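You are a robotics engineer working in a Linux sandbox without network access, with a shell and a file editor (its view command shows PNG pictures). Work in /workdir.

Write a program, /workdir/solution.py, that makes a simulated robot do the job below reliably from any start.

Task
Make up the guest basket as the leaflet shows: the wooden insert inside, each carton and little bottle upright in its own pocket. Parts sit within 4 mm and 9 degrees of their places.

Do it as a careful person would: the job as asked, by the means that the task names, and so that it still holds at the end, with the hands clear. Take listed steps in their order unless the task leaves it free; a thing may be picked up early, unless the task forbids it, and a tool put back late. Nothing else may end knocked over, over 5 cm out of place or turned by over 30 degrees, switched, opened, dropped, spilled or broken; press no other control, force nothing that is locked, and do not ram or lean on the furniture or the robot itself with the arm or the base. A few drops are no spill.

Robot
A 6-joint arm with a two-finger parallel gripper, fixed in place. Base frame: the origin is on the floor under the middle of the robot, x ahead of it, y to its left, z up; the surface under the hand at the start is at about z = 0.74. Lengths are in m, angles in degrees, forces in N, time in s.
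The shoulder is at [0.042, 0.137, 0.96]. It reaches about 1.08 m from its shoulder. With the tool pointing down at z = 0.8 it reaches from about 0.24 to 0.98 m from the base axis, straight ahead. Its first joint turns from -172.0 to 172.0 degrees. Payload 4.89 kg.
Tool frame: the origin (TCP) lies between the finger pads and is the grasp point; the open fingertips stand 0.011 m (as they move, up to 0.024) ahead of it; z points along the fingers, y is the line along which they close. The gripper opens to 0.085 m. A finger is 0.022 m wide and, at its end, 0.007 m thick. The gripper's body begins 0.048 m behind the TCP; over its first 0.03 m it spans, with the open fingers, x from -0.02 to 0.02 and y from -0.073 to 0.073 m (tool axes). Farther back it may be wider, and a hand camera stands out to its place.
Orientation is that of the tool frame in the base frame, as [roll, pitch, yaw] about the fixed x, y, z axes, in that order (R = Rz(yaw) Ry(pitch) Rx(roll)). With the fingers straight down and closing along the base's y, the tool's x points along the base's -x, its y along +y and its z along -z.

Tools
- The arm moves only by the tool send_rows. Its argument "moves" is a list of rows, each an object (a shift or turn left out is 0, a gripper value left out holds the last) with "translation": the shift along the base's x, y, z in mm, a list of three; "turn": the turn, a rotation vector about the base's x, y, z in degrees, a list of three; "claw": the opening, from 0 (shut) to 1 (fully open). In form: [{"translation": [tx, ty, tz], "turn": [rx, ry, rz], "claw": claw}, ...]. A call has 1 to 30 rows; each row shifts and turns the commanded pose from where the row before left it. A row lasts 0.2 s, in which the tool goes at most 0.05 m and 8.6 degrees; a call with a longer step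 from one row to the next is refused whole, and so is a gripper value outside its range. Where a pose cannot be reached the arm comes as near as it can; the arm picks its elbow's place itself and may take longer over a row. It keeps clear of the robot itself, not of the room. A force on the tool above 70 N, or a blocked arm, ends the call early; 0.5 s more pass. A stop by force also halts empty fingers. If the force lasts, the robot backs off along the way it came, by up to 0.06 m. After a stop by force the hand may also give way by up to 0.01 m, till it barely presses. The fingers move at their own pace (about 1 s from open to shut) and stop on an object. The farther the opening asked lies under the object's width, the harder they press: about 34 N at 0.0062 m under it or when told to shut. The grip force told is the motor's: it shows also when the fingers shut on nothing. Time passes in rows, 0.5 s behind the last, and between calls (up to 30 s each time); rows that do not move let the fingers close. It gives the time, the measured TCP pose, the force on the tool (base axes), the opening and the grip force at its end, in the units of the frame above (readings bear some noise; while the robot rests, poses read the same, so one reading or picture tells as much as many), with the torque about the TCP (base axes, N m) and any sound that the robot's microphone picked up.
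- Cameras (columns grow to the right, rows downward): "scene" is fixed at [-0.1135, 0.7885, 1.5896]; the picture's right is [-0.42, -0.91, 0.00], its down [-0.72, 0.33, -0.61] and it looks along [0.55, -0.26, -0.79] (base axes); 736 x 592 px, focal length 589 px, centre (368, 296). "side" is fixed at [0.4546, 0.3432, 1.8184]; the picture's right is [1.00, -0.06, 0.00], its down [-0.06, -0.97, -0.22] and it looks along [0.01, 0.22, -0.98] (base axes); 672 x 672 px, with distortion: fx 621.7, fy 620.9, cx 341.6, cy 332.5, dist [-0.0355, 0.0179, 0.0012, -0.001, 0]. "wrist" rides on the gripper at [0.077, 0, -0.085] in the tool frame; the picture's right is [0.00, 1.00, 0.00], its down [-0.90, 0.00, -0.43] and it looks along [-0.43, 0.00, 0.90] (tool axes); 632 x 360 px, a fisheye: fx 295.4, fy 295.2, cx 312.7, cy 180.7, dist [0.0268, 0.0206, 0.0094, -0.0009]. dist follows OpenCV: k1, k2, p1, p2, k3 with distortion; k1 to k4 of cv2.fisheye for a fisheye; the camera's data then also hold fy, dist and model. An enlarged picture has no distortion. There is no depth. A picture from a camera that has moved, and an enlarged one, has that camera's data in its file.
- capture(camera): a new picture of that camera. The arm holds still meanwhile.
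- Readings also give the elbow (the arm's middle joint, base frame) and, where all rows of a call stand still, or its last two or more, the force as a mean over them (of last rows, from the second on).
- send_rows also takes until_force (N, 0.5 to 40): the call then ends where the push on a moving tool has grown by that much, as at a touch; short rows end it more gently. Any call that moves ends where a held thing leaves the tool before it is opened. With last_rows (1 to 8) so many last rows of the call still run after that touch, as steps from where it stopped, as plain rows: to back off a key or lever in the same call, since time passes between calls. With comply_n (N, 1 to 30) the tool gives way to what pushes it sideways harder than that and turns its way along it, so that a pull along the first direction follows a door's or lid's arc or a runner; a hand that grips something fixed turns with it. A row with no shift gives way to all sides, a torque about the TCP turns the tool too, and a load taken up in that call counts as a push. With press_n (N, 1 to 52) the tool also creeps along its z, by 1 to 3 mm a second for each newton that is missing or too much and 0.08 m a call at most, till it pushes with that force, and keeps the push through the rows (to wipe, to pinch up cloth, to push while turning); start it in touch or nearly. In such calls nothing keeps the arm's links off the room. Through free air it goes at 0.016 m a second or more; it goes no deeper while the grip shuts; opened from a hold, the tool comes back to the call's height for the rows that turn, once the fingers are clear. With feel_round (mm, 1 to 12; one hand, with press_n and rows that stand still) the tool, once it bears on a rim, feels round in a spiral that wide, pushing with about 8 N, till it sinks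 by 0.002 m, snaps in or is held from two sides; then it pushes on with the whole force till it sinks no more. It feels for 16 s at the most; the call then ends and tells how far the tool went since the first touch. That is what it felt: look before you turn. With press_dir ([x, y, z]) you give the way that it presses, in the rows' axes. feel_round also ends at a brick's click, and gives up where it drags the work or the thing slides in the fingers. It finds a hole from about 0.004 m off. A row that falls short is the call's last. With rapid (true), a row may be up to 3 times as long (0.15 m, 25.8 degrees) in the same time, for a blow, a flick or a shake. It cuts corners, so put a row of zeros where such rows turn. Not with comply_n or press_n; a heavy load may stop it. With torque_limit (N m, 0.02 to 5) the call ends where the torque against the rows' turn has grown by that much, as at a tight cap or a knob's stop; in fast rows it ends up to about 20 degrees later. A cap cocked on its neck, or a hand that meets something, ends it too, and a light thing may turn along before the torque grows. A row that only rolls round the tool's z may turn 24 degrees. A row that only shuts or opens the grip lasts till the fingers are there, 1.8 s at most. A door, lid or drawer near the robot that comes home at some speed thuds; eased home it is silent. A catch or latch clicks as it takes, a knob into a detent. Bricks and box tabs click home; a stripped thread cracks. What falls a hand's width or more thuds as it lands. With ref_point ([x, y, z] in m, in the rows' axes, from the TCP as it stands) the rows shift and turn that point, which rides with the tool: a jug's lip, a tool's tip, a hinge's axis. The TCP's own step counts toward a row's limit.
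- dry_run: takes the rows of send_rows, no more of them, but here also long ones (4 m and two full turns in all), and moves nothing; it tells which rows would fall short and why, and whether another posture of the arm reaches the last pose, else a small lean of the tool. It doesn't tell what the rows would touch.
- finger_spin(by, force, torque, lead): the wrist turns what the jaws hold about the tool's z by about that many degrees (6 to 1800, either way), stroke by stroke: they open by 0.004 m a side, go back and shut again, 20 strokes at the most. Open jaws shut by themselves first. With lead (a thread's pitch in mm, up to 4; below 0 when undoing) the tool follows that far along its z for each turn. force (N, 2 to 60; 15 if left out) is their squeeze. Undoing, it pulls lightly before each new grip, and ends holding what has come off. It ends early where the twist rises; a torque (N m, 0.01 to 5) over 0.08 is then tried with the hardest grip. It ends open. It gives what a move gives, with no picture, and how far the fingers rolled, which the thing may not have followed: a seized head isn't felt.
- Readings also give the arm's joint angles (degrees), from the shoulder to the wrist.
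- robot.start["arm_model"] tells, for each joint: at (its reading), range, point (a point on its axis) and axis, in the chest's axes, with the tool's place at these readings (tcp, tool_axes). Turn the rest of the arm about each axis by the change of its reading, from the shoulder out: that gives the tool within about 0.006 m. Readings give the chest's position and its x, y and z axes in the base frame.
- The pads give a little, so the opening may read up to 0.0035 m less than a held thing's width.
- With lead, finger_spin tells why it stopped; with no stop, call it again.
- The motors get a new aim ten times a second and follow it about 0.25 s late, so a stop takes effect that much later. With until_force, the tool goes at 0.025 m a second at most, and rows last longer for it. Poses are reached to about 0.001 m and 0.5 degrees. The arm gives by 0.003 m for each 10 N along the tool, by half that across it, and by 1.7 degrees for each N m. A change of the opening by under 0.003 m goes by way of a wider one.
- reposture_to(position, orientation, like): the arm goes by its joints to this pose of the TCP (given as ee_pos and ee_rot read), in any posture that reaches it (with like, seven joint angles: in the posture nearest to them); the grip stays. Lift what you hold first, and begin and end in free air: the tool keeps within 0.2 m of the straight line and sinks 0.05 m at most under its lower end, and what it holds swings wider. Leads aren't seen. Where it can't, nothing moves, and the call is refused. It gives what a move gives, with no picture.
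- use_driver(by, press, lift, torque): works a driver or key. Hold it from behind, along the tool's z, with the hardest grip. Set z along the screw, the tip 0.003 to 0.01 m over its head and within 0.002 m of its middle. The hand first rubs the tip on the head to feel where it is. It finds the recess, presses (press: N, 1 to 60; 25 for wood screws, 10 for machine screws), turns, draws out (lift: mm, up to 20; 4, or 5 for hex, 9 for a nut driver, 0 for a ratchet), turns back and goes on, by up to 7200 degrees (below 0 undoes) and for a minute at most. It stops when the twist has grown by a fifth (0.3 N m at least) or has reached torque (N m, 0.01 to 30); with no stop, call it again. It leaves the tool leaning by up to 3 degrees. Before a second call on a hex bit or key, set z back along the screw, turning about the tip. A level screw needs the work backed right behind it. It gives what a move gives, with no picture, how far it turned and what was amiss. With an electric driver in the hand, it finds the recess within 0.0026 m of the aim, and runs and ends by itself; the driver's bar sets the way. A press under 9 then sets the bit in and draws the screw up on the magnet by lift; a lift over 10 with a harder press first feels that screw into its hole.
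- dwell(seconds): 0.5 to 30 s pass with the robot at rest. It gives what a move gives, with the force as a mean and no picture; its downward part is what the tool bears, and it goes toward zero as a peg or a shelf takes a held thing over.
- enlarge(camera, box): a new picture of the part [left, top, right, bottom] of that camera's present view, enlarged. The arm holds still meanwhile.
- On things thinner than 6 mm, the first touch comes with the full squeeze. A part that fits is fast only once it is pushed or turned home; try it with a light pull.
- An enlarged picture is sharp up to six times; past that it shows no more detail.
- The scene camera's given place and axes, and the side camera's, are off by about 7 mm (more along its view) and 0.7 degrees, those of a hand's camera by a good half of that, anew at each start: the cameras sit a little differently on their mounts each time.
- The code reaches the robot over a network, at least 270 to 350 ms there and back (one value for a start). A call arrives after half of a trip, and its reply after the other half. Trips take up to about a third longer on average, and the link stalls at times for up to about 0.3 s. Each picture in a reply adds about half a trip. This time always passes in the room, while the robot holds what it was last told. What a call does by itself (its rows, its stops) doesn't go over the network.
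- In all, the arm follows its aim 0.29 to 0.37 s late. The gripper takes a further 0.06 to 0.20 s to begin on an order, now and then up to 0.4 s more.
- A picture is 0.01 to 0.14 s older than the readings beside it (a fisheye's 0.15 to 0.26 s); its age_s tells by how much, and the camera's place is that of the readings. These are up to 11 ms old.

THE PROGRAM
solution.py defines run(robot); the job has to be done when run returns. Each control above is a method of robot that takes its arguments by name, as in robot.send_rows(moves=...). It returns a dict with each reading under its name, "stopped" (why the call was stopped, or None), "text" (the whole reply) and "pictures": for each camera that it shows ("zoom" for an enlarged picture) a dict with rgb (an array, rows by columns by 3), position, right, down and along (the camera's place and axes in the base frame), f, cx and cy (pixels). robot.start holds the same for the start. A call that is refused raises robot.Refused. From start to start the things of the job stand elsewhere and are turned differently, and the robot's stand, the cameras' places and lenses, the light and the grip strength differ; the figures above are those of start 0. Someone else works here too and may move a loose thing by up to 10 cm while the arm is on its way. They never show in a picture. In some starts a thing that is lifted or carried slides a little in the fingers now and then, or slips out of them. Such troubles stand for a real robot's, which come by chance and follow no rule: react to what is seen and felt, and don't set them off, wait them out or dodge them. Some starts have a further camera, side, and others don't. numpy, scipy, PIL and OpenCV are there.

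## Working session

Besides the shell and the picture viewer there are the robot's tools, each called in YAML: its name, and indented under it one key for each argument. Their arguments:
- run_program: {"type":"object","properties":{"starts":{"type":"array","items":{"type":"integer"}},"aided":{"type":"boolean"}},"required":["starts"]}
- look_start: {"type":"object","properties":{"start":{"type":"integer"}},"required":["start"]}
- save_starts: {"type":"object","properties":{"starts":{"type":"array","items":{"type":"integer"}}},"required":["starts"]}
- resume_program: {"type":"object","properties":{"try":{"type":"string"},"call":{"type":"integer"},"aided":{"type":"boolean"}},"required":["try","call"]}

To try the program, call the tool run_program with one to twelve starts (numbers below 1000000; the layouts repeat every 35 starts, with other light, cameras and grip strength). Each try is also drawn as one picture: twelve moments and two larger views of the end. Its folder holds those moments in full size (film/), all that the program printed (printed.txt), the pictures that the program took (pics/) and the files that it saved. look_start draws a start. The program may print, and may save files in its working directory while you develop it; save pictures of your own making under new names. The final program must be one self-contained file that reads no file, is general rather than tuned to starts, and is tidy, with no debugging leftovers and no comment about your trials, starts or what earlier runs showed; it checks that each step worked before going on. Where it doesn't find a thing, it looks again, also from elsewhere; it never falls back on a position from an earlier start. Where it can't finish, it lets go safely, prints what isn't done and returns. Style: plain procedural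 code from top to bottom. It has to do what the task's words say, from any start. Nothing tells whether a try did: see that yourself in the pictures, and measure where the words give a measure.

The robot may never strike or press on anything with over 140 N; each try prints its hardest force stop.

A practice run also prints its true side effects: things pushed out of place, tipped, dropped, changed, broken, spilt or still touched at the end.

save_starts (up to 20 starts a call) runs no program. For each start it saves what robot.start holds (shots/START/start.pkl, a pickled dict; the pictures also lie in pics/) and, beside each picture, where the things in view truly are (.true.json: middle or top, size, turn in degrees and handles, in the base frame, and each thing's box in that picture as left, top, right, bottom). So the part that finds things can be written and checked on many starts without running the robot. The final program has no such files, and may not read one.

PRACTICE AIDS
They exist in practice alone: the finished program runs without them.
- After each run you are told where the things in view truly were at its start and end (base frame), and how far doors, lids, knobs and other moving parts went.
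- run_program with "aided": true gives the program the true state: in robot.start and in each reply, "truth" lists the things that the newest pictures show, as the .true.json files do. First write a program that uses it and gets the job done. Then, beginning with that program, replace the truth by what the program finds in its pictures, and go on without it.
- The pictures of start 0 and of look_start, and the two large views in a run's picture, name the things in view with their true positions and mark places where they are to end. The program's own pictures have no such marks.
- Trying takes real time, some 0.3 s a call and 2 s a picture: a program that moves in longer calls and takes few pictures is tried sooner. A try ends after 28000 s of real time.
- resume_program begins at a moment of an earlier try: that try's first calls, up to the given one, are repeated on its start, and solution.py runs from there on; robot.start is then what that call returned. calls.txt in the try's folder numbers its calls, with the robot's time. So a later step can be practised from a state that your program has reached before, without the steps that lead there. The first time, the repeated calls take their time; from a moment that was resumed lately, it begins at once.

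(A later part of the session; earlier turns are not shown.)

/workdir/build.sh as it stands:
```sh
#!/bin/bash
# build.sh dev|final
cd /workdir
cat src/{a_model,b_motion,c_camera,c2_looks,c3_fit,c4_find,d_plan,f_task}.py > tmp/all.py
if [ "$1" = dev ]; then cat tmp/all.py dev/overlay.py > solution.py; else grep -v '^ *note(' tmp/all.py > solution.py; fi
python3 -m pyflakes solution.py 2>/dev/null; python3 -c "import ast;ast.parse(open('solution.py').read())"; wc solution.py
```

```bash
cd /workdir && mkdir -p old/v12 && cp src/* old/v12/ && ./build.sh dev && cat dev/drops.py >> solution.py && cat dev/drops.py && cat tmp/digest.sh
```

```text
 1869 11507 90588 solution.py
_send=send
DR={'rng':np.random.default_rng(int(time.time()*1000)%2**31+os.getpid()),'n':{}}
def send(rows,**options):
    h=state['held']; st=[f.function for f in _inspect.stack()[1:6]]
    if h and not options and len(rows)>6 and 'travel' in st and DR['n'].get(h,0)<1 and DR['rng'].random()<0.75:
        DR['n'][h]=DR['n'].get(h,0)+1
        k=int(DR['rng'].integers(1,len(rows)-1)); w=min(1,(state['opening']+12)/85)
        _send(rows[:k]+[dict(r,claw=w) for r in rows[k:k+3]])
        say('!! INJECT',h,k,len(rows))
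        _send([{'claw':0}])
        return 'left the tool'
    return _send(rows,**options)
#!/bin/bash
for r in "$@"; do echo "== $r $(grep -h gauge runs/$r/log.txt | grep -v observe | head -1 | cut -d']' -f2- | sed 's/  */ /g' | cut -c1-50) misses: $(awk '/ plan [a-z]/{n=$0; sub(/.*plan /,"",n); n=substr(n,1,4)} / down /{if($0 !~ /True/ || $(NF-1)+0>3 || $(NF-2)+0>3) printf "%s ", n}' runs/$r/log.txt)"; grep -E '!!|<<<<<|STOP|HEARD|NONE|False opening|<search|<notice|Error' runs/$r/log.txt | grep -v 'take_stock' | grep -v 'STOP the push' | grep -v 'MOVED comb \[ *-\?[0-4]\. *-\?[0-4]\. ' | grep -v 'HEARD thud' | grep -v 'STOP stopped in row.*left the tool' | grep -v 'TRAVEL failed in lower' | sed 's/  */ /g' | cut -c1-140; done
```

run_program:
  starts: [18,12,0,3,6,9,21,24,27,30,33,15]
  aided: true

```text
start 18: the program ran to its end; ended at 981 s after 480 calls; force stops 0; side effects: none; picture: runs/037_start18/film.png
truly, at the start (base frame, m): guest basket middle [0.503, 0.704, 0.784], turned -42.0 degrees; wooden insert middle [0.364, 0.909, 0.773], turned -45.0 degrees; guest soap carton middle [0.731, 0.553, 0.766], turned 6.0 degrees; shower cap carton middle [0.617, 0.355, 0.776], turned 65.0 degrees; dental kit carton middle [0.623, 0.469, 0.748], turned 49.0 degrees; comb carton middle [0.671, 0.512, 0.748], turned 48.0 degrees; guest shampoo miniature middle [0.208, 0.735, 0.767], turned 23.0 degrees; guest conditioner miniature middle [0.204, 0.904, 0.767], turned 87.0 degrees; guest bath gel miniature middle [0.358, 0.589, 0.767], turned 18.0 degrees; guest lotion miniature middle [0.289, 0.739, 0.767], turned -74.0 degrees
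truly, at the end (base frame, m): guest basket middle [0.527, 0.651, 0.784], turned -21.0 degrees; wooden insert middle [0.527, 0.65, 0.778], turned -22.0 degrees; guest soap carton middle [0.493, 0.676, 0.775], turned 158.0 degrees; shower cap carton middle [0.569, 0.646, 0.785], turned 158.0 degrees; dental kit carton middle [0.523, 0.703, 0.845], turned 158.0 degrees; comb carton middle [0.563, 0.688, 0.845], turned -22.0 degrees; guest shampoo miniature middle [0.475, 0.645, 0.776], turned -108.0 degrees; guest conditioner miniature middle [0.496, 0.612, 0.776], turned 130.0 degrees; guest bath gel miniature middle [0.524, 0.6, 0.776], turned -5.0 degrees; guest lotion miniature middle [0.562, 0.611, 0.776], turned -122.0 degrees
The guest basket is made up.

start 12: the program ran to its end; ended at 973 s after 443 calls; force stops 0; side effects: none; picture: runs/037_start12/film.png
truly, at the start (base frame, m): guest basket middle [0.582, 0.536, 0.784], turned -134.0 degrees; wooden insert middle [0.487, 0.754, 0.773], turned -47.0 degrees; guest soap carton middle [0.727, 0.178, 0.766], turned -130.0 degrees; shower cap carton middle [0.564, 0.327, 0.776], turned -65.0 degrees; dental kit carton middle [0.731, 0.298, 0.748], turned 42.0 degrees; comb carton middle [0.789, 0.336, 0.748], turned 46.0 degrees; guest shampoo miniature middle [0.377, 0.682, 0.767], turned -11.0 degrees; guest conditioner miniature middle [0.39, 0.466, 0.767], turned -100.0 degrees; guest bath gel miniature middle [0.316, 0.674, 0.767], turned 139.0 degrees; guest lotion miniature middle [0.493, 0.91, 0.767], turned 119.0 degrees
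truly, at the end (base frame, m): guest basket middle [0.582, 0.536, 0.784], turned -134.0 degrees; wooden insert middle [0.583, 0.537, 0.778], turned -134.0 degrees; guest soap carton middle [0.619, 0.557, 0.775], turned -134.0 degrees; shower cap carton middle [0.563, 0.5, 0.785], turned 46.0 degrees; dental kit carton middle [0.633, 0.519, 0.845], turned -134.0 degrees; comb carton middle [0.603, 0.488, 0.845], turned 44.0 degrees; guest shampoo miniature middle [0.598, 0.588, 0.776], turned -6.0 degrees; guest conditioner miniature middle [0.56, 0.582, 0.776], turned -93.0 degrees; guest bath gel miniature middle [0.537, 0.558, 0.776], turned 15.0 degrees; guest lotion miniature middle [0.533, 0.52, 0.776], turned 81.0 degrees
The guest basket is made up.

start 0: the program ran to its end; ended at 1026 s after 515 calls; force stops 0; side effects: none; picture: runs/037_start0/film.png
truly, at the start (base frame, m): guest basket middle [0.331, 0.509, 0.784], turned 42.0 degrees; wooden insert middle [0.551, 0.697, 0.773], turned 168.0 degrees; guest soap carton middle [0.795, 0.534, 0.766], turned -25.0 degrees; shower cap carton middle [0.801, 0.309, 0.776], turned 144.0 degrees; dental kit carton middle [0.566, 0.417, 0.748], turned 28.0 degrees; comb carton middle [0.671, 0.501, 0.748], turned 16.0 degrees; guest shampoo miniature middle [0.312, 0.728, 0.767], turned 72.0 degrees; guest conditioner miniature middle [0.38, 0.761, 0.767], turned 102.0 degrees; guest bath gel miniature middle [0.177, 0.841, 0.767], turned -32.0 degrees; guest lotion miniature middle [0.218, 0.881, 0.767], turned -39.0 degrees
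truly, at the end (base frame, m): guest basket middle [0.33, 0.511, 0.784], turned 42.0 degrees; wooden insert middle [0.329, 0.51, 0.778], turned 42.0 degrees; guest soap carton middle [0.291, 0.492, 0.775], turned 42.0 degrees; shower cap carton middle [0.351, 0.547, 0.785], turned -138.0 degrees; dental kit carton middle [0.28, 0.532, 0.845], turned 42.0 degrees; comb carton middle [0.311, 0.56, 0.845], turned -138.0 degrees; guest shampoo miniature middle [0.31, 0.461, 0.776], turned -138.0 degrees; guest conditioner miniature middle [0.35, 0.464, 0.776], turned 71.0 degrees; guest bath gel miniature middle [0.373, 0.486, 0.776], turned -14.0 degrees; guest lotion miniature middle [0.38, 0.525, 0.776], turned -6.0 degrees
The guest basket is made up.

start 3: the program crashed; ended at 644 s after 310 calls; force stops 0; side effects: none; picture: runs/037_start3/film.png
truly, at the start (base frame, m): guest basket middle [0.528, 0.562, 0.784], turned -26.0 degrees; wooden insert middle [0.385, 0.801, 0.773], turned 34.0 degrees; guest soap carton middle [0.769, 0.44, 0.766], turned 147.0 degrees; shower cap carton middle [0.434, 0.316, 0.776], turned -59.0 degrees; dental kit carton middle [0.674, 0.25, 0.748], turned 58.0 degrees; comb carton middle [0.712, 0.357, 0.748], turned 53.0 degrees; guest shampoo miniature middle [0.172, 0.51, 0.767], turned 174.0 degrees; guest conditioner miniature middle [0.285, 0.695, 0.767], turned 101.0 degrees; guest bath gel miniature middle [0.244, 0.751, 0.767], turned 53.0 degrees; guest lotion miniature middle [0.225, 0.856, 0.767], turned -15.0 degrees
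truly, at the end (base frame, m): guest basket middle [0.528, 0.562, 0.784], turned -26.0 degrees; wooden insert middle [0.529, 0.562, 0.778], turned -26.0 degrees; guest soap carton middle [0.497, 0.591, 0.775], turned 154.0 degrees; shower cap carton middle [0.557, 0.518, 0.84], turned -34.0 degrees; dental kit carton middle [0.674, 0.25, 0.748], turned 58.0 degrees; comb carton middle [0.712, 0.357, 0.748], turned 53.0 degrees; guest shampoo miniature middle [0.476, 0.561, 0.776], turned 113.0 degrees; guest conditioner miniature middle [0.493, 0.526, 0.776], turned 109.0 degrees; guest bath gel miniature middle [0.522, 0.512, 0.776], turned -21.0 degrees; guest lotion miniature middle [0.56, 0.52, 0.776], turned -83.0 degrees; leaflet middle [0.779, 0.715, 0.873], turned -37.0 degrees
Traceback (most recent call last):
  File "solution.py", line 1866, in run
    try: _run(robot)
         ~~~~^^^^^^^
  File "solution.py", line 1784, in run
    work(tries)
    ~~~~^^^^^^^
  File "solution.py", line 1762, in work
    elif take(plan):
         ~~~~^^^^^^
  File "solution.py", line 1863, in take
    ok=_take(plan); say('take',plan['name'],ok,'opening',state['opening']); return ok
  File "solution.py", line 1557, in take
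    if not travel(raised(shifted(plan["tool"], plan["back"]), 100 if is_long(name) else 65), plan["opening"]):
           ~~~~~~^^^^^^^^^^^^^^^^^^^^^^^^^^^^^^^^^^^^^^^^^^^^^^^^^^^^^^^^^^^^^^^^^^^^^^^^^^^^^^^^^^^^^^^^^^^^
  File "solution.py", line 1841, in travel
    ok=_travel(*a)
  File "solution.py", line 438, in travel
    return follow(legs, 36 if state["held"] else 44, opening) and size((state["tool"] - target)[:3, 3]) < 10
           ~~~~~~^^^^^^^^^^^^^^^^^^^^^^^^^^^^^^^^^^^^^^^^^^^^
  File "solution.py", line 349, in follow
    rows[0]["claw"] = min(1.0, opening / 85)
    ~~~~^^^
IndexError: list index out of range

start 6: the program ran to its end; ended at 779 s after 370 calls; force stops 0; side effects: none; picture: runs/037_start6/film.png
truly, at the start (base frame, m): guest basket middle [0.506, 0.5, 0.784], turned -49.0 degrees; wooden insert middle [0.404, 0.753, 0.773], turned -39.0 degrees; guest soap carton middle [0.539, 0.189, 0.766], turned 49.0 degrees; shower cap carton middle [0.716, 0.42, 0.776], turned 82.0 degrees; dental kit carton middle [0.611, 0.258, 0.748], turned 38.0 degrees; comb carton middle [0.699, 0.312, 0.748], turned 30.0 degrees; guest shampoo miniature middle [0.235, 0.822, 0.767], turned 122.0 degrees; guest conditioner miniature middle [0.174, 0.748, 0.767], turned 57.0 degrees; guest bath gel miniature middle [0.225, 0.706, 0.767], turned 161.0 degrees; guest lotion miniature middle [0.626, 0.62, 0.767], turned 130.0 degrees
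truly, at the end (base frame, m): guest basket middle [0.509, 0.475, 0.784], turned -41.0 degrees; wooden insert middle [0.508, 0.474, 0.778], turned -41.0 degrees; guest soap carton middle [0.485, 0.511, 0.775], turned 138.0 degrees; shower cap carton middle [0.546, 0.456, 0.785], turned -41.0 degrees; dental kit carton middle [0.524, 0.525, 0.845], turned -42.0 degrees; comb carton middle [0.554, 0.497, 0.845], turned -41.0 degrees; guest shampoo miniature middle [0.458, 0.487, 0.776], turned -48.0 degrees; guest conditioner miniature middle [0.464, 0.449, 0.776], turned 121.0 degrees; guest bath gel miniature middle [0.489, 0.428, 0.776], turned 148.0 degrees; guest lotion miniature middle [0.527, 0.425, 0.776], turned 73.0 degrees
The guest basket is made up.

start 9: the program ran to its end; ended at 964 s after 430 calls; force stops 0; side effects: none; picture: runs/037_start9/film.png
truly, at the start (base frame, m): guest basket middle [0.492, 0.56, 0.784], turned -42.0 degrees; wooden insert middle [0.345, 0.781, 0.773], turned -27.0 degrees; guest soap carton middle [0.471, 0.266, 0.766], turned 122.0 degrees; shower cap carton middle [0.757, 0.557, 0.776], turned 4.0 degrees; dental kit carton middle [0.616, 0.274, 0.748], turned 49.0 degrees; comb carton middle [0.691, 0.347, 0.748], turned 58.0 degrees; guest shampoo miniature middle [0.1, 0.807, 0.767], turned 155.0 degrees; guest conditioner miniature middle [0.143, 0.835, 0.767], turned -155.0 degrees; guest bath gel miniature middle [0.233, 0.931, 0.767], turned 120.0 degrees; guest lotion miniature middle [0.223, 0.448, 0.767], turned 41.0 degrees
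truly, at the end (base frame, m): guest basket middle [0.488, 0.571, 0.784], turned -41.0 degrees; wooden insert middle [0.489, 0.569, 0.778], turned -43.0 degrees; guest soap carton middle [0.467, 0.605, 0.775], turned -43.0 degrees; shower cap carton middle [0.527, 0.55, 0.785], turned 137.0 degrees; dental kit carton middle [0.505, 0.619, 0.845], turned -43.0 degrees; comb carton middle [0.536, 0.591, 0.845], turned -43.0 degrees; guest shampoo miniature middle [0.439, 0.584, 0.776], turned 34.0 degrees; guest conditioner miniature middle [0.444, 0.545, 0.776], turned -77.0 degrees; guest bath gel miniature middle [0.468, 0.524, 0.776], turned -31.0 degrees; guest lotion miniature middle [0.508, 0.519, 0.776], turned -38.0 degrees; leaflet middle [0.648, 0.83, 0.873], turned -38.0 degrees
The guest basket is made up.

start 21: the program ran to its end; ended at 1133 s after 514 calls; force stops 0; side effects: none; picture: runs/037_start21/film.png
truly, at the start (base frame, m): guest basket middle [0.528, 0.662, 0.784], turned 26.0 degrees; wooden insert middle [0.41, 0.904, 0.773], turned -52.0 degrees; guest soap carton middle [0.736, 0.588, 0.766], turned -156.0 degrees; shower cap carton middle [0.974, 0.529, 0.776], turned 13.0 degrees; dental kit carton middle [0.606, 0.351, 0.748], turned 31.0 degrees; comb carton middle [0.771, 0.449, 0.748], turned 83.0 degrees; guest shampoo miniature middle [0.294, 0.599, 0.767], turned -101.0 degrees; guest conditioner miniature middle [0.246, 0.926, 0.767], turned -83.0 degrees; guest bath gel miniature middle [0.264, 0.682, 0.767], turned 141.0 degrees; guest lotion miniature middle [0.203, 0.779, 0.767], turned -36.0 degrees
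truly, at the end (base frame, m): guest basket middle [0.531, 0.659, 0.784], turned 26.0 degrees; wooden insert middle [0.532, 0.66, 0.778], turned 26.0 degrees; guest soap carton middle [0.491, 0.654, 0.775], turned -154.0 degrees; shower cap carton middle [0.994, 0.591, 0.751], turned -13.0 degrees; dental kit carton middle [0.606, 0.351, 0.748], turned 31.0 degrees; comb carton middle [0.771, 0.449, 0.748], turned 83.0 degrees; guest shampoo miniature middle [0.5, 0.618, 0.776], turned -83.0 degrees; guest conditioner miniature middle [0.538, 0.61, 0.776], turned 164.0 degrees; guest bath gel miniature middle [0.567, 0.625, 0.776], turned 141.0 degrees; guest lotion miniature middle [0.586, 0.659, 0.776], turned -152.0 degrees
Not in place: shower cap, dental kit, comb

start 24: the program ran to its end; ended at 871 s after 437 calls; force stops 0; side effects: none; picture: runs/037_start24/film.png
truly, at the start (base frame, m): guest basket middle [0.608, 0.537, 0.784], turned -45.0 degrees; wooden insert middle [0.444, 0.868, 0.773], turned -148.0 degrees; guest soap carton middle [0.717, 0.67, 0.766], turned -175.0 degrees; shower cap carton middle [0.804, 0.45, 0.776], turned 79.0 degrees; dental kit carton middle [0.618, 0.267, 0.748], turned 46.0 degrees; comb carton middle [0.73, 0.316, 0.748], turned 17.0 degrees; guest shampoo miniature middle [0.481, 0.724, 0.767], turned 157.0 degrees; guest conditioner miniature middle [0.429, 0.44, 0.767], turned -167.0 degrees; guest bath gel miniature middle [0.237, 0.695, 0.767], turned 37.0 degrees; guest lotion miniature middle [0.257, 0.758, 0.767], turned 11.0 degrees
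truly, at the end (base frame, m): guest basket middle [0.61, 0.538, 0.784], turned -45.0 degrees; wooden insert middle [0.612, 0.537, 0.778], turned -46.0 degrees; guest soap carton middle [0.593, 0.574, 0.775], turned -46.0 degrees; shower cap carton middle [0.649, 0.515, 0.785], turned -46.0 degrees; dental kit carton middle [0.631, 0.585, 0.845], turned -46.0 degrees; comb carton middle [0.66, 0.555, 0.845], turned -46.0 degrees; guest shampoo miniature middle [0.562, 0.554, 0.776], turned -109.0 degrees; guest conditioner miniature middle [0.566, 0.516, 0.776], turned -94.0 degrees; guest bath gel miniature middle [0.589, 0.491, 0.776], turned -154.0 degrees; guest lotion miniature middle [0.628, 0.486, 0.776], turned -155.0 degrees; leaflet middle [0.823, 0.787, 0.873], turned -46.0 degrees
The guest basket is made up.

start 27: the program ran to its end; ended at 1062 s after 517 calls; force stops 0; side effects: none; picture: runs/037_start27/film.png
truly, at the start (base frame, m): guest basket middle [0.436, 0.63, 0.784], turned 39.0 degrees; wooden insert middle [0.33, 0.932, 0.773], turned -147.0 degrees; guest soap carton middle [0.364, 0.353, 0.766], turned -95.0 degrees; shower cap carton middle [0.748, 0.362, 0.776], turned 84.0 degrees; dental kit carton middle [0.571, 0.368, 0.748], turned 36.0 degrees; comb carton middle [0.612, 0.459, 0.748], turned 60.0 degrees; guest shampoo miniature middle [0.248, 0.472, 0.767], turned -151.0 degrees; guest conditioner miniature middle [0.302, 0.717, 0.767], turned -165.0 degrees; guest bath gel miniature middle [0.175, 0.909, 0.767], turned -115.0 degrees; guest lotion miniature middle [0.247, 0.657, 0.767], turned 54.0 degrees
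truly, at the end (base frame, m): guest basket middle [0.436, 0.63, 0.784], turned 38.0 degrees; wooden insert middle [0.435, 0.63, 0.778], turned 37.0 degrees; guest soap carton middle [0.395, 0.615, 0.775], turned -143.0 degrees; shower cap carton middle [0.46, 0.666, 0.785], turned 37.0 degrees; dental kit carton middle [0.388, 0.655, 0.845], turned 40.0 degrees; comb carton middle [0.422, 0.68, 0.845], turned 37.0 degrees; guest shampoo miniature middle [0.412, 0.583, 0.776], turned 19.0 degrees; guest conditioner miniature middle [0.452, 0.582, 0.776], turned 53.0 degrees; guest bath gel miniature middle [0.477, 0.602, 0.776], turned -49.0 degrees; guest lotion miniature middle [0.487, 0.64, 0.776], turned 53.0 degrees
The guest basket is made up.

start 30: the program ran to its end; ended at 1064 s after 516 calls; force stops 0; side effects: none; picture: runs/037_start30/film.png
truly, at the start (base frame, m): guest basket middle [0.542, 0.545, 0.784], turned -44.0 degrees; wooden insert middle [0.386, 0.717, 0.773], turned -43.0 degrees; guest soap carton middle [0.427, 0.274, 0.766], turned -47.0 degrees; shower cap carton middle [0.79, 0.511, 0.776], turned 151.0 degrees; dental kit carton middle [0.694, 0.261, 0.748], turned 41.0 degrees; comb carton middle [0.76, 0.359, 0.748], turned 74.0 degrees; guest shampoo miniature middle [0.421, 0.904, 0.767], turned 137.0 degrees; guest conditioner miniature middle [0.217, 0.632, 0.767], turned 25.0 degrees; guest bath gel miniature middle [0.473, 0.405, 0.767], turned 140.0 degrees; guest lotion miniature middle [0.304, 0.451, 0.767], turned 178.0 degrees
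truly, at the end (base frame, m): guest basket middle [0.553, 0.529, 0.784], turned -46.0 degrees; wooden insert middle [0.554, 0.53, 0.778], turned -47.0 degrees; guest soap carton middle [0.534, 0.568, 0.775], turned -47.0 degrees; shower cap carton middle [0.59, 0.508, 0.785], turned 133.0 degrees; dental kit carton middle [0.574, 0.579, 0.845], turned -47.0 degrees; comb carton middle [0.603, 0.548, 0.845], turned -47.0 degrees; guest shampoo miniature middle [0.505, 0.548, 0.776], turned -100.0 degrees; guest conditioner miniature middle [0.508, 0.509, 0.776], turned 114.0 degrees; guest bath gel miniature middle [0.531, 0.485, 0.776], turned 90.0 degrees; guest lotion miniature middle [0.568, 0.479, 0.776], turned 172.0 degrees; leaflet middle [0.688, 0.802, 0.873], turned -36.0 degrees
The guest basket is made up.

start 33: the program ran to its end; ended at 907 s after 451 calls; force stops 0; side effects: none; picture: runs/037_start33/film.png
truly, at the start (base frame, m): guest basket middle [0.573, 0.56, 0.784], turned -41.0 degrees; wooden insert middle [0.378, 0.955, 0.773], turned -143.0 degrees; guest soap carton middle [0.908, 0.321, 0.766], turned 113.0 degrees; shower cap carton middle [0.703, 0.685, 0.776], turned -117.0 degrees; dental kit carton middle [0.642, 0.273, 0.748], turned 31.0 degrees; comb carton middle [0.747, 0.37, 0.748], turned 71.0 degrees; guest shampoo miniature middle [0.336, 0.579, 0.767], turned -128.0 degrees; guest conditioner miniature middle [0.38, 0.642, 0.767], turned 47.0 degrees; guest bath gel miniature middle [0.158, 0.72, 0.767], turned 172.0 degrees; guest lotion miniature middle [0.282, 0.546, 0.767], turned -52.0 degrees
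truly, at the end (base frame, m): guest basket middle [0.573, 0.559, 0.784], turned -41.0 degrees; wooden insert middle [0.572, 0.558, 0.778], turned -42.0 degrees; guest soap carton middle [0.551, 0.594, 0.775], turned 138.0 degrees; shower cap carton middle [0.611, 0.54, 0.785], turned -42.0 degrees; dental kit carton middle [0.588, 0.608, 0.845], turned -42.0 degrees; comb carton middle [0.619, 0.58, 0.845], turned -42.0 degrees; guest shampoo miniature middle [0.521, 0.573, 0.776], turned -82.0 degrees; guest conditioner miniature middle [0.529, 0.534, 0.776], turned -38.0 degrees; guest bath gel miniature middle [0.552, 0.512, 0.776], turned 85.0 degrees; guest lotion miniature middle [0.591, 0.509, 0.776], turned 106.0 degrees
The guest basket is made up.

start 15: the program ran to its end; ended at 724 s after 378 calls; force stops 0; side effects: none; picture: runs/037_start15/film.png
truly, at the start (base frame, m): guest basket middle [0.552, 0.544, 0.784], turned 46.0 degrees; wooden insert middle [0.399, 0.764, 0.773], turned -33.0 degrees; guest soap carton middle [0.752, 0.569, 0.766], turned -29.0 degrees; shower cap carton middle [0.805, 0.404, 0.776], turned 50.0 degrees; dental kit carton middle [0.656, 0.251, 0.748], turned 73.0 degrees; comb carton middle [0.737, 0.361, 0.748], turned 48.0 degrees; guest shampoo miniature middle [0.317, 0.56, 0.767], turned 9.0 degrees; guest conditioner miniature middle [0.187, 0.797, 0.767], turned 64.0 degrees; guest bath gel miniature middle [0.346, 0.618, 0.767], turned -126.0 degrees; guest lotion miniature middle [0.199, 0.651, 0.767], turned 165.0 degrees
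truly, at the end (base frame, m): guest basket middle [0.552, 0.545, 0.784], turned 46.0 degrees; wooden insert middle [0.551, 0.544, 0.778], turned -134.0 degrees; guest soap carton middle [0.589, 0.566, 0.775], turned 46.0 degrees; shower cap carton middle [0.531, 0.507, 0.785], turned 46.0 degrees; dental kit carton middle [0.601, 0.527, 0.845], turned 46.0 degrees; comb carton middle [0.571, 0.497, 0.845], turned -134.0 degrees; guest shampoo miniature middle [0.566, 0.594, 0.776], turned 14.0 degrees; guest conditioner miniature middle [0.528, 0.589, 0.776], turned 24.0 degrees; guest bath gel miniature middle [0.506, 0.566, 0.776], turned 120.0 degrees; guest lotion miniature middle [0.501, 0.527, 0.776], turned -56.0 degrees
The guest basket is made up.
```

```bash
cd /workdir && tail -40 runs/037_start3/log.txt | sed 's/  */ /g' | cut -c1-190; echo; echo ======; grep -n -i "shower" runs/037_start21/log.txt | sed 's/  */ /g' | cut -c1-190 | tail -50
```

```text
[621.9 300 123] lower shower cap 20.4 275.72 0
[625.9 301 123] !! SLID shower cap [ -4.3 -37.9 37.4]
[625.9 301 123] !! INJECT shower cap 12 15
[627.6 302 123] !! DROPPED shower cap [569.8 554.6 931.1]
[627.6 302 123] !! TRAVEL failed in lower [570.4 554.5 931.4]
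[627.6 302 123] next shower cap True 1
[635.1 307 125] observe lotion r 0.33 sh 1.00 change 0.3mm 0.0deg err [ 0.1 -0.2 0.5] tilt 0.0/0 <notice_changes #135
[635.1 307 126] observe shower cap r 0.75 sh 1.00 err [-0.1 -0.2 -0. ] tilt 0.1/0 <search #135
[635.1 307 126] next shower cap True 1.5
[635.1 307 127] plan shower cap home cost 1.7 tilt 0 w 17.8 30.8 at [ 0. -0. 88.] back [ 0. 0. 30.]
[642.6 310 127] observe shower cap r 0.78 sh 1.00 change 0.2mm 0.4deg err [ 0.1 -0.2 -0. ] tilt 0.2/0 <take #137
[642.6 310 128] observe comb r 0.76 sh 0.59 change 4.8mm 0.1deg err [ 2.5 3.4 -0.1] tilt 90.0/90 <<<<< <notice_changes #137
[642.6 310 128] take shower cap False opening 31.0
[642.6 310 128] next shower cap True 2.0
[642.6 310 129] plan shower cap home cost 1.7 tilt 0 w 17.8 30.8 at [-0. -0. 88.] back [ 0. 0. 30.]
[642.6 310 129] Traceback (most recent call last):
 File "solution.py", line 1866, in run
 try: _run(robot)
 ~~~~^^^^^^^
 File "solution.py", line 1784, in run
 work(tries)
 ~~~~^^^^^^^
 File "solution.py", line 1762, in work
 elif take(plan):
 ~~~~^^^^^^
 File "solution.py", line 1863, in take
 ok=_take(plan); say('take',plan['name'],ok,'opening',state['opening']); return ok
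 File "solution.py", line 1557, in take
 if not travel(raised(shifted(plan["tool"], plan["back"]), 100 if is_long(name) else 65), plan["opening"]):
 ~~~~~~^^^^^^^^^^^^^^^^^^^^^^^^^^^^^^^^^^^^^^^^^^^^^^^^^^^^^^^^^^^^^^^^^^^^^^^^^^^^^^^^^^^^^^^^^^^^
 File "solution.py", line 1841, in travel
 ok=_travel(*a)
 File "solution.py", line 438, in travel
 return follow(legs, 36 if state["held"] else 44, opening) and size((state["tool"] - target)[:3, 3]) < 10
 ~~~~~~^^^^^^^^^^^^^^^^^^^^^^^^^^^^^^^^^^^^^^^^^^^^
 File "solution.py", line 349, in follow
 rows[0]["claw"] = min(1.0, opening / 85)
 ~~~~^^^
IndexError: list index out of range


======
9:[ 23.1 13 7] observe shower cap r 0.86 sh 1.00 err [ 0.5 -0.5 -0.1] tilt 0.0/0 <take_stock #6
19:[ 23.1 13 12] observe shower cap r 0.86 sh 1.00 change 0.1mm 0.0deg err [ 0.3 0. -0.1] tilt 0.0/0 <take_stock #6
302:[951.9 451 178] next shower cap True 0
303:[951.9 451 186] plan shower cap STOP [653. 530.2 740. ] cost 4.2 tilt 45 w 17.8 30.8 at [10.9 -0. 72.7] back [ 0. 0. 30.]
304:[965.1 454 186] observe shower cap r 0.95 sh 1.00 change 0.1mm 0.1deg err [ 0.3 0.1 -0.1] tilt 0.0/0 <take #209
305:[970.4 457 187] observe shower cap r 0.95 sh 1.00 change 0.1mm 0.1deg err [ 0.3 0.2 -0.1] tilt 0.0/0 <take #211
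306:[978.0 460 187] take shower cap True opening 18.3
307:[978.0 460 187] lower shower cap 30.0 322.93 0
308:[980.4 461 187] !! SLID shower cap [ 39.1 24.3 137. ]
309:[980.4 461 187] !! INJECT shower cap 3 16
310:[982.2 462 187] !! DROPPED shower cap [926.7 542.6 912. ]
312:[982.2 462 187] next shower cap True 1
313:[986.7 467 188] observe shower cap r 0.85 sh 0.41 err [ 1.4 0.5 -2.1] tilt 90.0/89 <<<<< <search #214
314:[986.7 467 188] next shower cap True 1.5
320:[986.7 467 202] next shower cap True 5.0
321:[986.7 468 202] observe shower cap r 0.00 sh 1.00 <search #215
322:[1025.7 481 206] observe shower cap r 0.89 sh 0.70 err [ 1.2 1. -2.1] tilt 90.0/89 <<<<< <search #222
323:[1025.7 481 206] next shower cap True 5.5
329:[1025.7 481 219] next shower cap True 9.0
330:[1025.7 482 220] observe shower cap r 0.00 sh 1.00 <search #223
331:[1066.3 495 224] observe shower cap r 0.88 sh 0.79 err [ 0.6 0.9 -2.1] tilt 90.0/89 <search #230
332:[1066.3 495 224] next shower cap True 9.5
338:[1066.3 495 237] next shower cap True 13.0
339:[1066.3 496 238] observe shower cap r 0.00 sh 1.00 <search #231
340:[1106.0 509 242] observe shower cap r 0.86 sh 0.55 err [ 0.6 0.7 -2.1] tilt 90.0/89 <search #238
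341:[1106.0 509 242] next shower cap True 13.5
```

```bash
cd /workdir && head -60 runs/037_start18/log.txt | sed 's/  */ /g' | cut -c1-170 | grep -v observe; tmp/digest.sh $(ls runs | grep ^037) | grep -v INJECT | grep -v '<search' | head -90
```

```text
[ 22.7 13 14] next insert True 0
[ 22.7 13 15] plan insert home cost 1.7 tilt 30 w 19.0 32.0 at [ 2. 4.6 68.3] back [ 0. 0. 30.]
[ 54.4 22 16] take insert True opening 18.7
[ 54.4 22 16] lower insert 24.71 246.82 0
[ 57.4 23 16] !! MOVED basket [ 25. -53. 0.] tilt 0 hand at [-24.3 69.3 125.6]
[ 57.4 23 16] !! SLID insert [51.4 68.6 88. ]
[ 57.4 23 16] !! INJECT insert 7 14
[ 59.2 24 16] !! DROPPED insert [478.4 773.5 909.5]
[ 59.2 24 16] !! TRAVEL failed in lower [507.1 706.2 909.8]
[ 59.2 24 16] next insert True 1
[ 66.3 29 18] next insert True 1.5
[ 66.3 29 19] plan insert home cost 0.6 tilt 0 w 19.0 32.0 at [ 0. 12. 70.4] back [ 0. 0. 30.]
[ 87.0 38 20] take insert True opening 18.6
[ 87.0 38 20] lower insert 24.5 191.25 0
[ 90.4 41 21] grip insert r 0.93 sh 0.91 (0.93) change 0.6mm 0.4deg err [-0.2 0.1 0.4] tilt 0.6/0 <measure_held #19
[ 90.4 41 22] lower insert 98.4 1.88 0
[ 96.8 45 23] grip insert r 0.93 sh 0.90 (0.93) change 0.7mm 0.4deg err [0.2 0.6 0.2] tilt 0.1/0 <measure_held #21
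[ 96.8 45 23] lower insert 69.17 0.38 0
[104.9 47 23] down [ 0.8 -0.1 0.8] True
[122.2 59 25] gauge [-0.2 -0.6 0.6] [-0.1 0.1 -0. ] (0.7721901200023878, 0.12213765610017323)
[122.2 59 25] next shampoo True 0
[122.2 59 25] plan shampoo home cost 0.4 tilt 0 w 23.6 36.6 at [ 0. 0. 61.2] back [ 0. 0. 30.]
[142.9 68 26] take shampoo True opening 23.1
== 037_start0  gauge [ 0.5 -0.1 0.4] [-0. 0.3 0. ] (1.1473826068 misses: loti dent dent 
[ 57.3 23 16] !! SLID insert [ 9.4 4.9 105.9]
[ 59.0 24 16] !! DROPPED insert [535.4 679.2 914.9]
[151.5 69 25] !! SLID shampoo [-64.1 -9.5 87.1]
[153.3 70 25] !! DROPPED shampoo [314. 470.8 904.8]
[186.8 88 42] plan shampoo STOP [506.9 669.2 740. ] cost 8.2 tilt 31 w 23.6 36.6 at [ -0. -20. 57.6] back [ 0. 0. 30.]
[351.2 167 52] !! SLID bath gel [-76.1 43.4 130.9]
[351.2 167 52] HEARD thud
[352.9 168 52] !! DROPPED bath gel [323.7 688.2 916.6]
[359.9 173 58] plan bath gel STOP [301. 768.3 752.1] cost 9.4 tilt 15 w 23.6 36.6 at [ 0. 18.5 51. ] back [ 0. 0. 30.]
[476.9 229 69] !! SLID lotion [-122.1 9.4 124.7]
[476.9 229 69] HEARD thud
[478.6 230 69] !! DROPPED lotion [383.3 563.7 910. ]
[486.2 235 75] plan lotion STOP [422.7 742.1 752.1] cost 8.5 tilt 15 w 23.6 36.6 at [-0. 18.5 51. ] back [ 0. 0. 30.]
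[618.7 302 88] !! SLID soap [ 10.8 -1. 101.6]
[620.4 303 88] !! DROPPED soap [803.4 528.5 901.4]
[693.9 341 94] !! SLID shower cap [-132.8 -52.7 117.7]
[693.9 341 94] HEARD thud
[695.6 342 94] !! DROPPED shower cap [703.2 411.2 936.1]
[702.7 347 98] plan shower cap STOP [761.6 371.6 766.9] cost 7.8 tilt 15 w 17.8 30.8 at [-14.9 0. 65.8] back [ 0. 0. 30.]
[803.2 397 105] !! MOVED dental kit [-44. -85. 0.] tilt 90 hand at [-33.1 62.8 49.3]
[803.2 399 105] take dental kit False opening 48.7
[827.0 409 108] !! SLID dental kit [125.7 -30.7 105.7]
[827.0 409 108] HEARD thud
[828.9 410 108] !! DROPPED dental kit [350.6 452.3 953.9]
[954.3 480 123] !! SLID comb [-59. -5.5 94.8]
[956.0 481 123] !! DROPPED comb [641.3 585. 880.8]
== 037_start12  gauge [-0.8 -0.2 0.7] [ 0.2 -0.1 0. ] (0.57297128 misses: dent 
[ 58.5 23 15] !! SLID insert [-16.7 40.2 104.4]
[ 60.4 24 15] !! DROPPED insert [525.9 724.9 915.1]
[ 67.0 29 16] observe dental kit r 0.84 sh 0.54 change 4.6mm 3.0deg err [3.6 2.1 0.4] tilt 90.0/90 <<<<< <notice_changes #13
[192.6 92 29] !! SLID conditioner [ -2.8 -37.8 116.4]
[194.2 93 29] !! DROPPED conditioner [389.8 467.2 901.9]
[201.0 98 30] observe dental kit r 0.93 sh 0.65 change 4.4mm 3.0deg err [-0.3 0. 0.4] tilt 90.0/90 <notice_changes #44
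[201.0 98 37] plan conditioner STOP [375.2 480.7 752.1] cost 8.4 tilt 21 w 23.6 36.6 at [-5.8 21.6 52. ] back [ 0. 0. 30.]
[318.3 154 47] !! SLID bath gel [ 42. 107.7 118. ]
[318.3 154 47] HEARD thud
[320.1 155 47] !! DROPPED bath gel [415.6 633.3 902.5]
[407.6 194 58] !! SLID lotion [61.4 1.6 69.3]
[409.4 195 58] !! DROPPED lotion [538.1 574. 903.2]
[444.2 213 96] plan lotion STOP [391.6 635.5 752.1] cost 18.7 tilt 36 w 25.2 38.2 at [ 6.8 -15.3 56.2] back [-14. 10.4 24.4]
[480.9 216 96] observe lotion r 0.73 sh 0.63 change 4.8mm 1.6deg err [-0.4 -1.8 -1.4] tilt 86.3/91 <<<<< <take #97
[480.9 216 97] take lotion False opening 38.1
[480.9 216 109] plan lotion STOP [391.6 635.5 752.1] cost 10.0 tilt 21 w 55.0 68.0 at [15.7 -0.9 27.5] back [ 0. 0. 30.]
[623.6 274 123] !! SLID soap [ 48.2 -116.8 119.3]
[625.4 275 123] !! DROPPED soap [617.1 537. 898.5]
[633.5 280 129] plan soap STOP [346.1 598.2 740. ] cost 10.1 tilt 45 w 53.7 66.7 at [ 0. 15.7 45.5] back [ 0. 0. 30.]
[748.9 336 138] !! SLID shower cap [-85.6 -33.8 114. ]
[748.9 336 138] HEARD thud
[750.7 337 138] !! DROPPED shower cap [567.2 351.4 931.4]
[833.8 375 147] !! SLID dental kit [178.8 41.8 -2.4]
[835.8 376 147] !! DROPPED dental kit [ 643. 499.9 1010.3]
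[842.8 381 148] observe insert r 0.49 sh 0.68 change 0.7mm 0.1deg err [-0.4 0.5 0. ] tilt 0.0/0 <notice_changes #168
== 037_start15  gauge [0.2 0. 0.3] [-0. 0.3 -0. ] (0.700242203869 misses: comb 
[ 56.7 23 15] !! SLID insert [23.9 34.6 41.5]
[ 58.4 24 15] !! DROPPED insert [540.4 593.1 913.6]
[188.2 92 31] !! SLID conditioner [ 4.4 35.6 73.4]
[189.9 93 31] !! DROPPED conditioner [528.7 588.7 905.1]
[260.9 132 40] !! SLID bath gel [ 43.1 82.3 116.4]
[260.9 132 40] HEARD thud
[262.6 133 40] !! DROPPED bath gel [493.9 571.9 901.7]
[335.2 171 49] !! SLID lotion [ -8.8 53.3 117.1]
[336.9 172 49] !! DROPPED lotion [214.6 649.4 902.3]
[454.4 234 61] !! SLID shower cap [ -1. -14.7 102.1]
[456.0 235 61] !! DROPPED shower cap [792.4 412.7 930. ]
[522.6 273 67] !! SLID dental kit [76.9 1. 69.7]
[524.3 274 67] !! DROPPED dental kit [569.2 277.6 868.2]
[575.2 302 75] plan comb STOP [712.6 456.1 747.9] cost 16.2 tilt 15 w 30.7 43.7 at [ 0. 21.4 175.4] back [ 0. 0. 30.]
[607.8 312 77] !! SLID comb [-27.1 -17.1 111. ]
[607.8 312 77] HEARD thud
[609.5 313 77] !! DROPPED comb [775. 326.2 892.8]
[616.9 318 81] plan comb STOP [589.3 336.7 747.9] cost 14.8 tilt 15 w 30.7 43.7 at [ 0. 21.4 175.4] back [ 0. 0. 30.]
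== 037_start18  gauge [-0.2 -0.6 0.6] [-0.1 0.1 -0. ] (0.77219012 misses: 
[ 57.4 23 16] !! MOVED basket [ 25. -53. 0.] tilt 0 hand at [-24.3 69.3 125.6]
[ 57.4 23 16] !! SLID insert [51.4 68.6 88. ]
[ 59.2 24 16] !! DROPPED insert [478.4 773.5 909.5]
[ 66.3 29 17] observe basket r 0.88 sh 1.00 change 59.1mm 19.8deg err [-0.8 -0.6 0. ] tilt 0.0/0 <notice_changes #13
[146.6 69 26] !! SLID shampoo [ 64.8 74.3 118.7]
[148.4 70 26] !! DROPPED shampoo [463.3 652.4 905.3]
[155.0 75 33] plan shampoo STOP [354.4 684.8 740. ] cost 10.3 tilt 30 w 23.6 36.6 at [ 0. 16.6 45.6] back [ 0. 0. 30.]
[266.7 131 40] !! SLID conditioner [ 7.3 9.9 122.3]
[268.5 132 40] !! DROPPED conditioner [217. 895. 905.7]
[275.7 137 46] plan conditioner STOP [261.2 799. 752.1] cost 15.9 tilt 45 w 23.6 36.6 at [ 0. 16.4 29.6] back [ 0. 0. 30.]
[326.1 160 59] plan conditioner STOP [261.2 799. 752.1] cost 11.0 tilt 15 w 23.6 36.6 at [ 0. 22.4 52. ] back [ 0. 0. 30.]
[439.2 216 70] !! SLID bath gel [ 45.8 29. 118.7]
[440.9 217 70] !! DROPPED bath gel [396.2 596.6 903.4]
[559.2 278 83] !! SLID soap [-93.4 17.8 69.9]
[560.9 279 83] !! DROPPED soap [508. 671. 898.3]
[568.5 284 90] plan soap STOP [302.1 769.5 766.9] cost 13.2 tilt 17 w 17.8 30.8 at [-39.3 0. 48.6] back [ 0. 0. 30.]
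[581.4 287 91] take soap False opening 30.9
```

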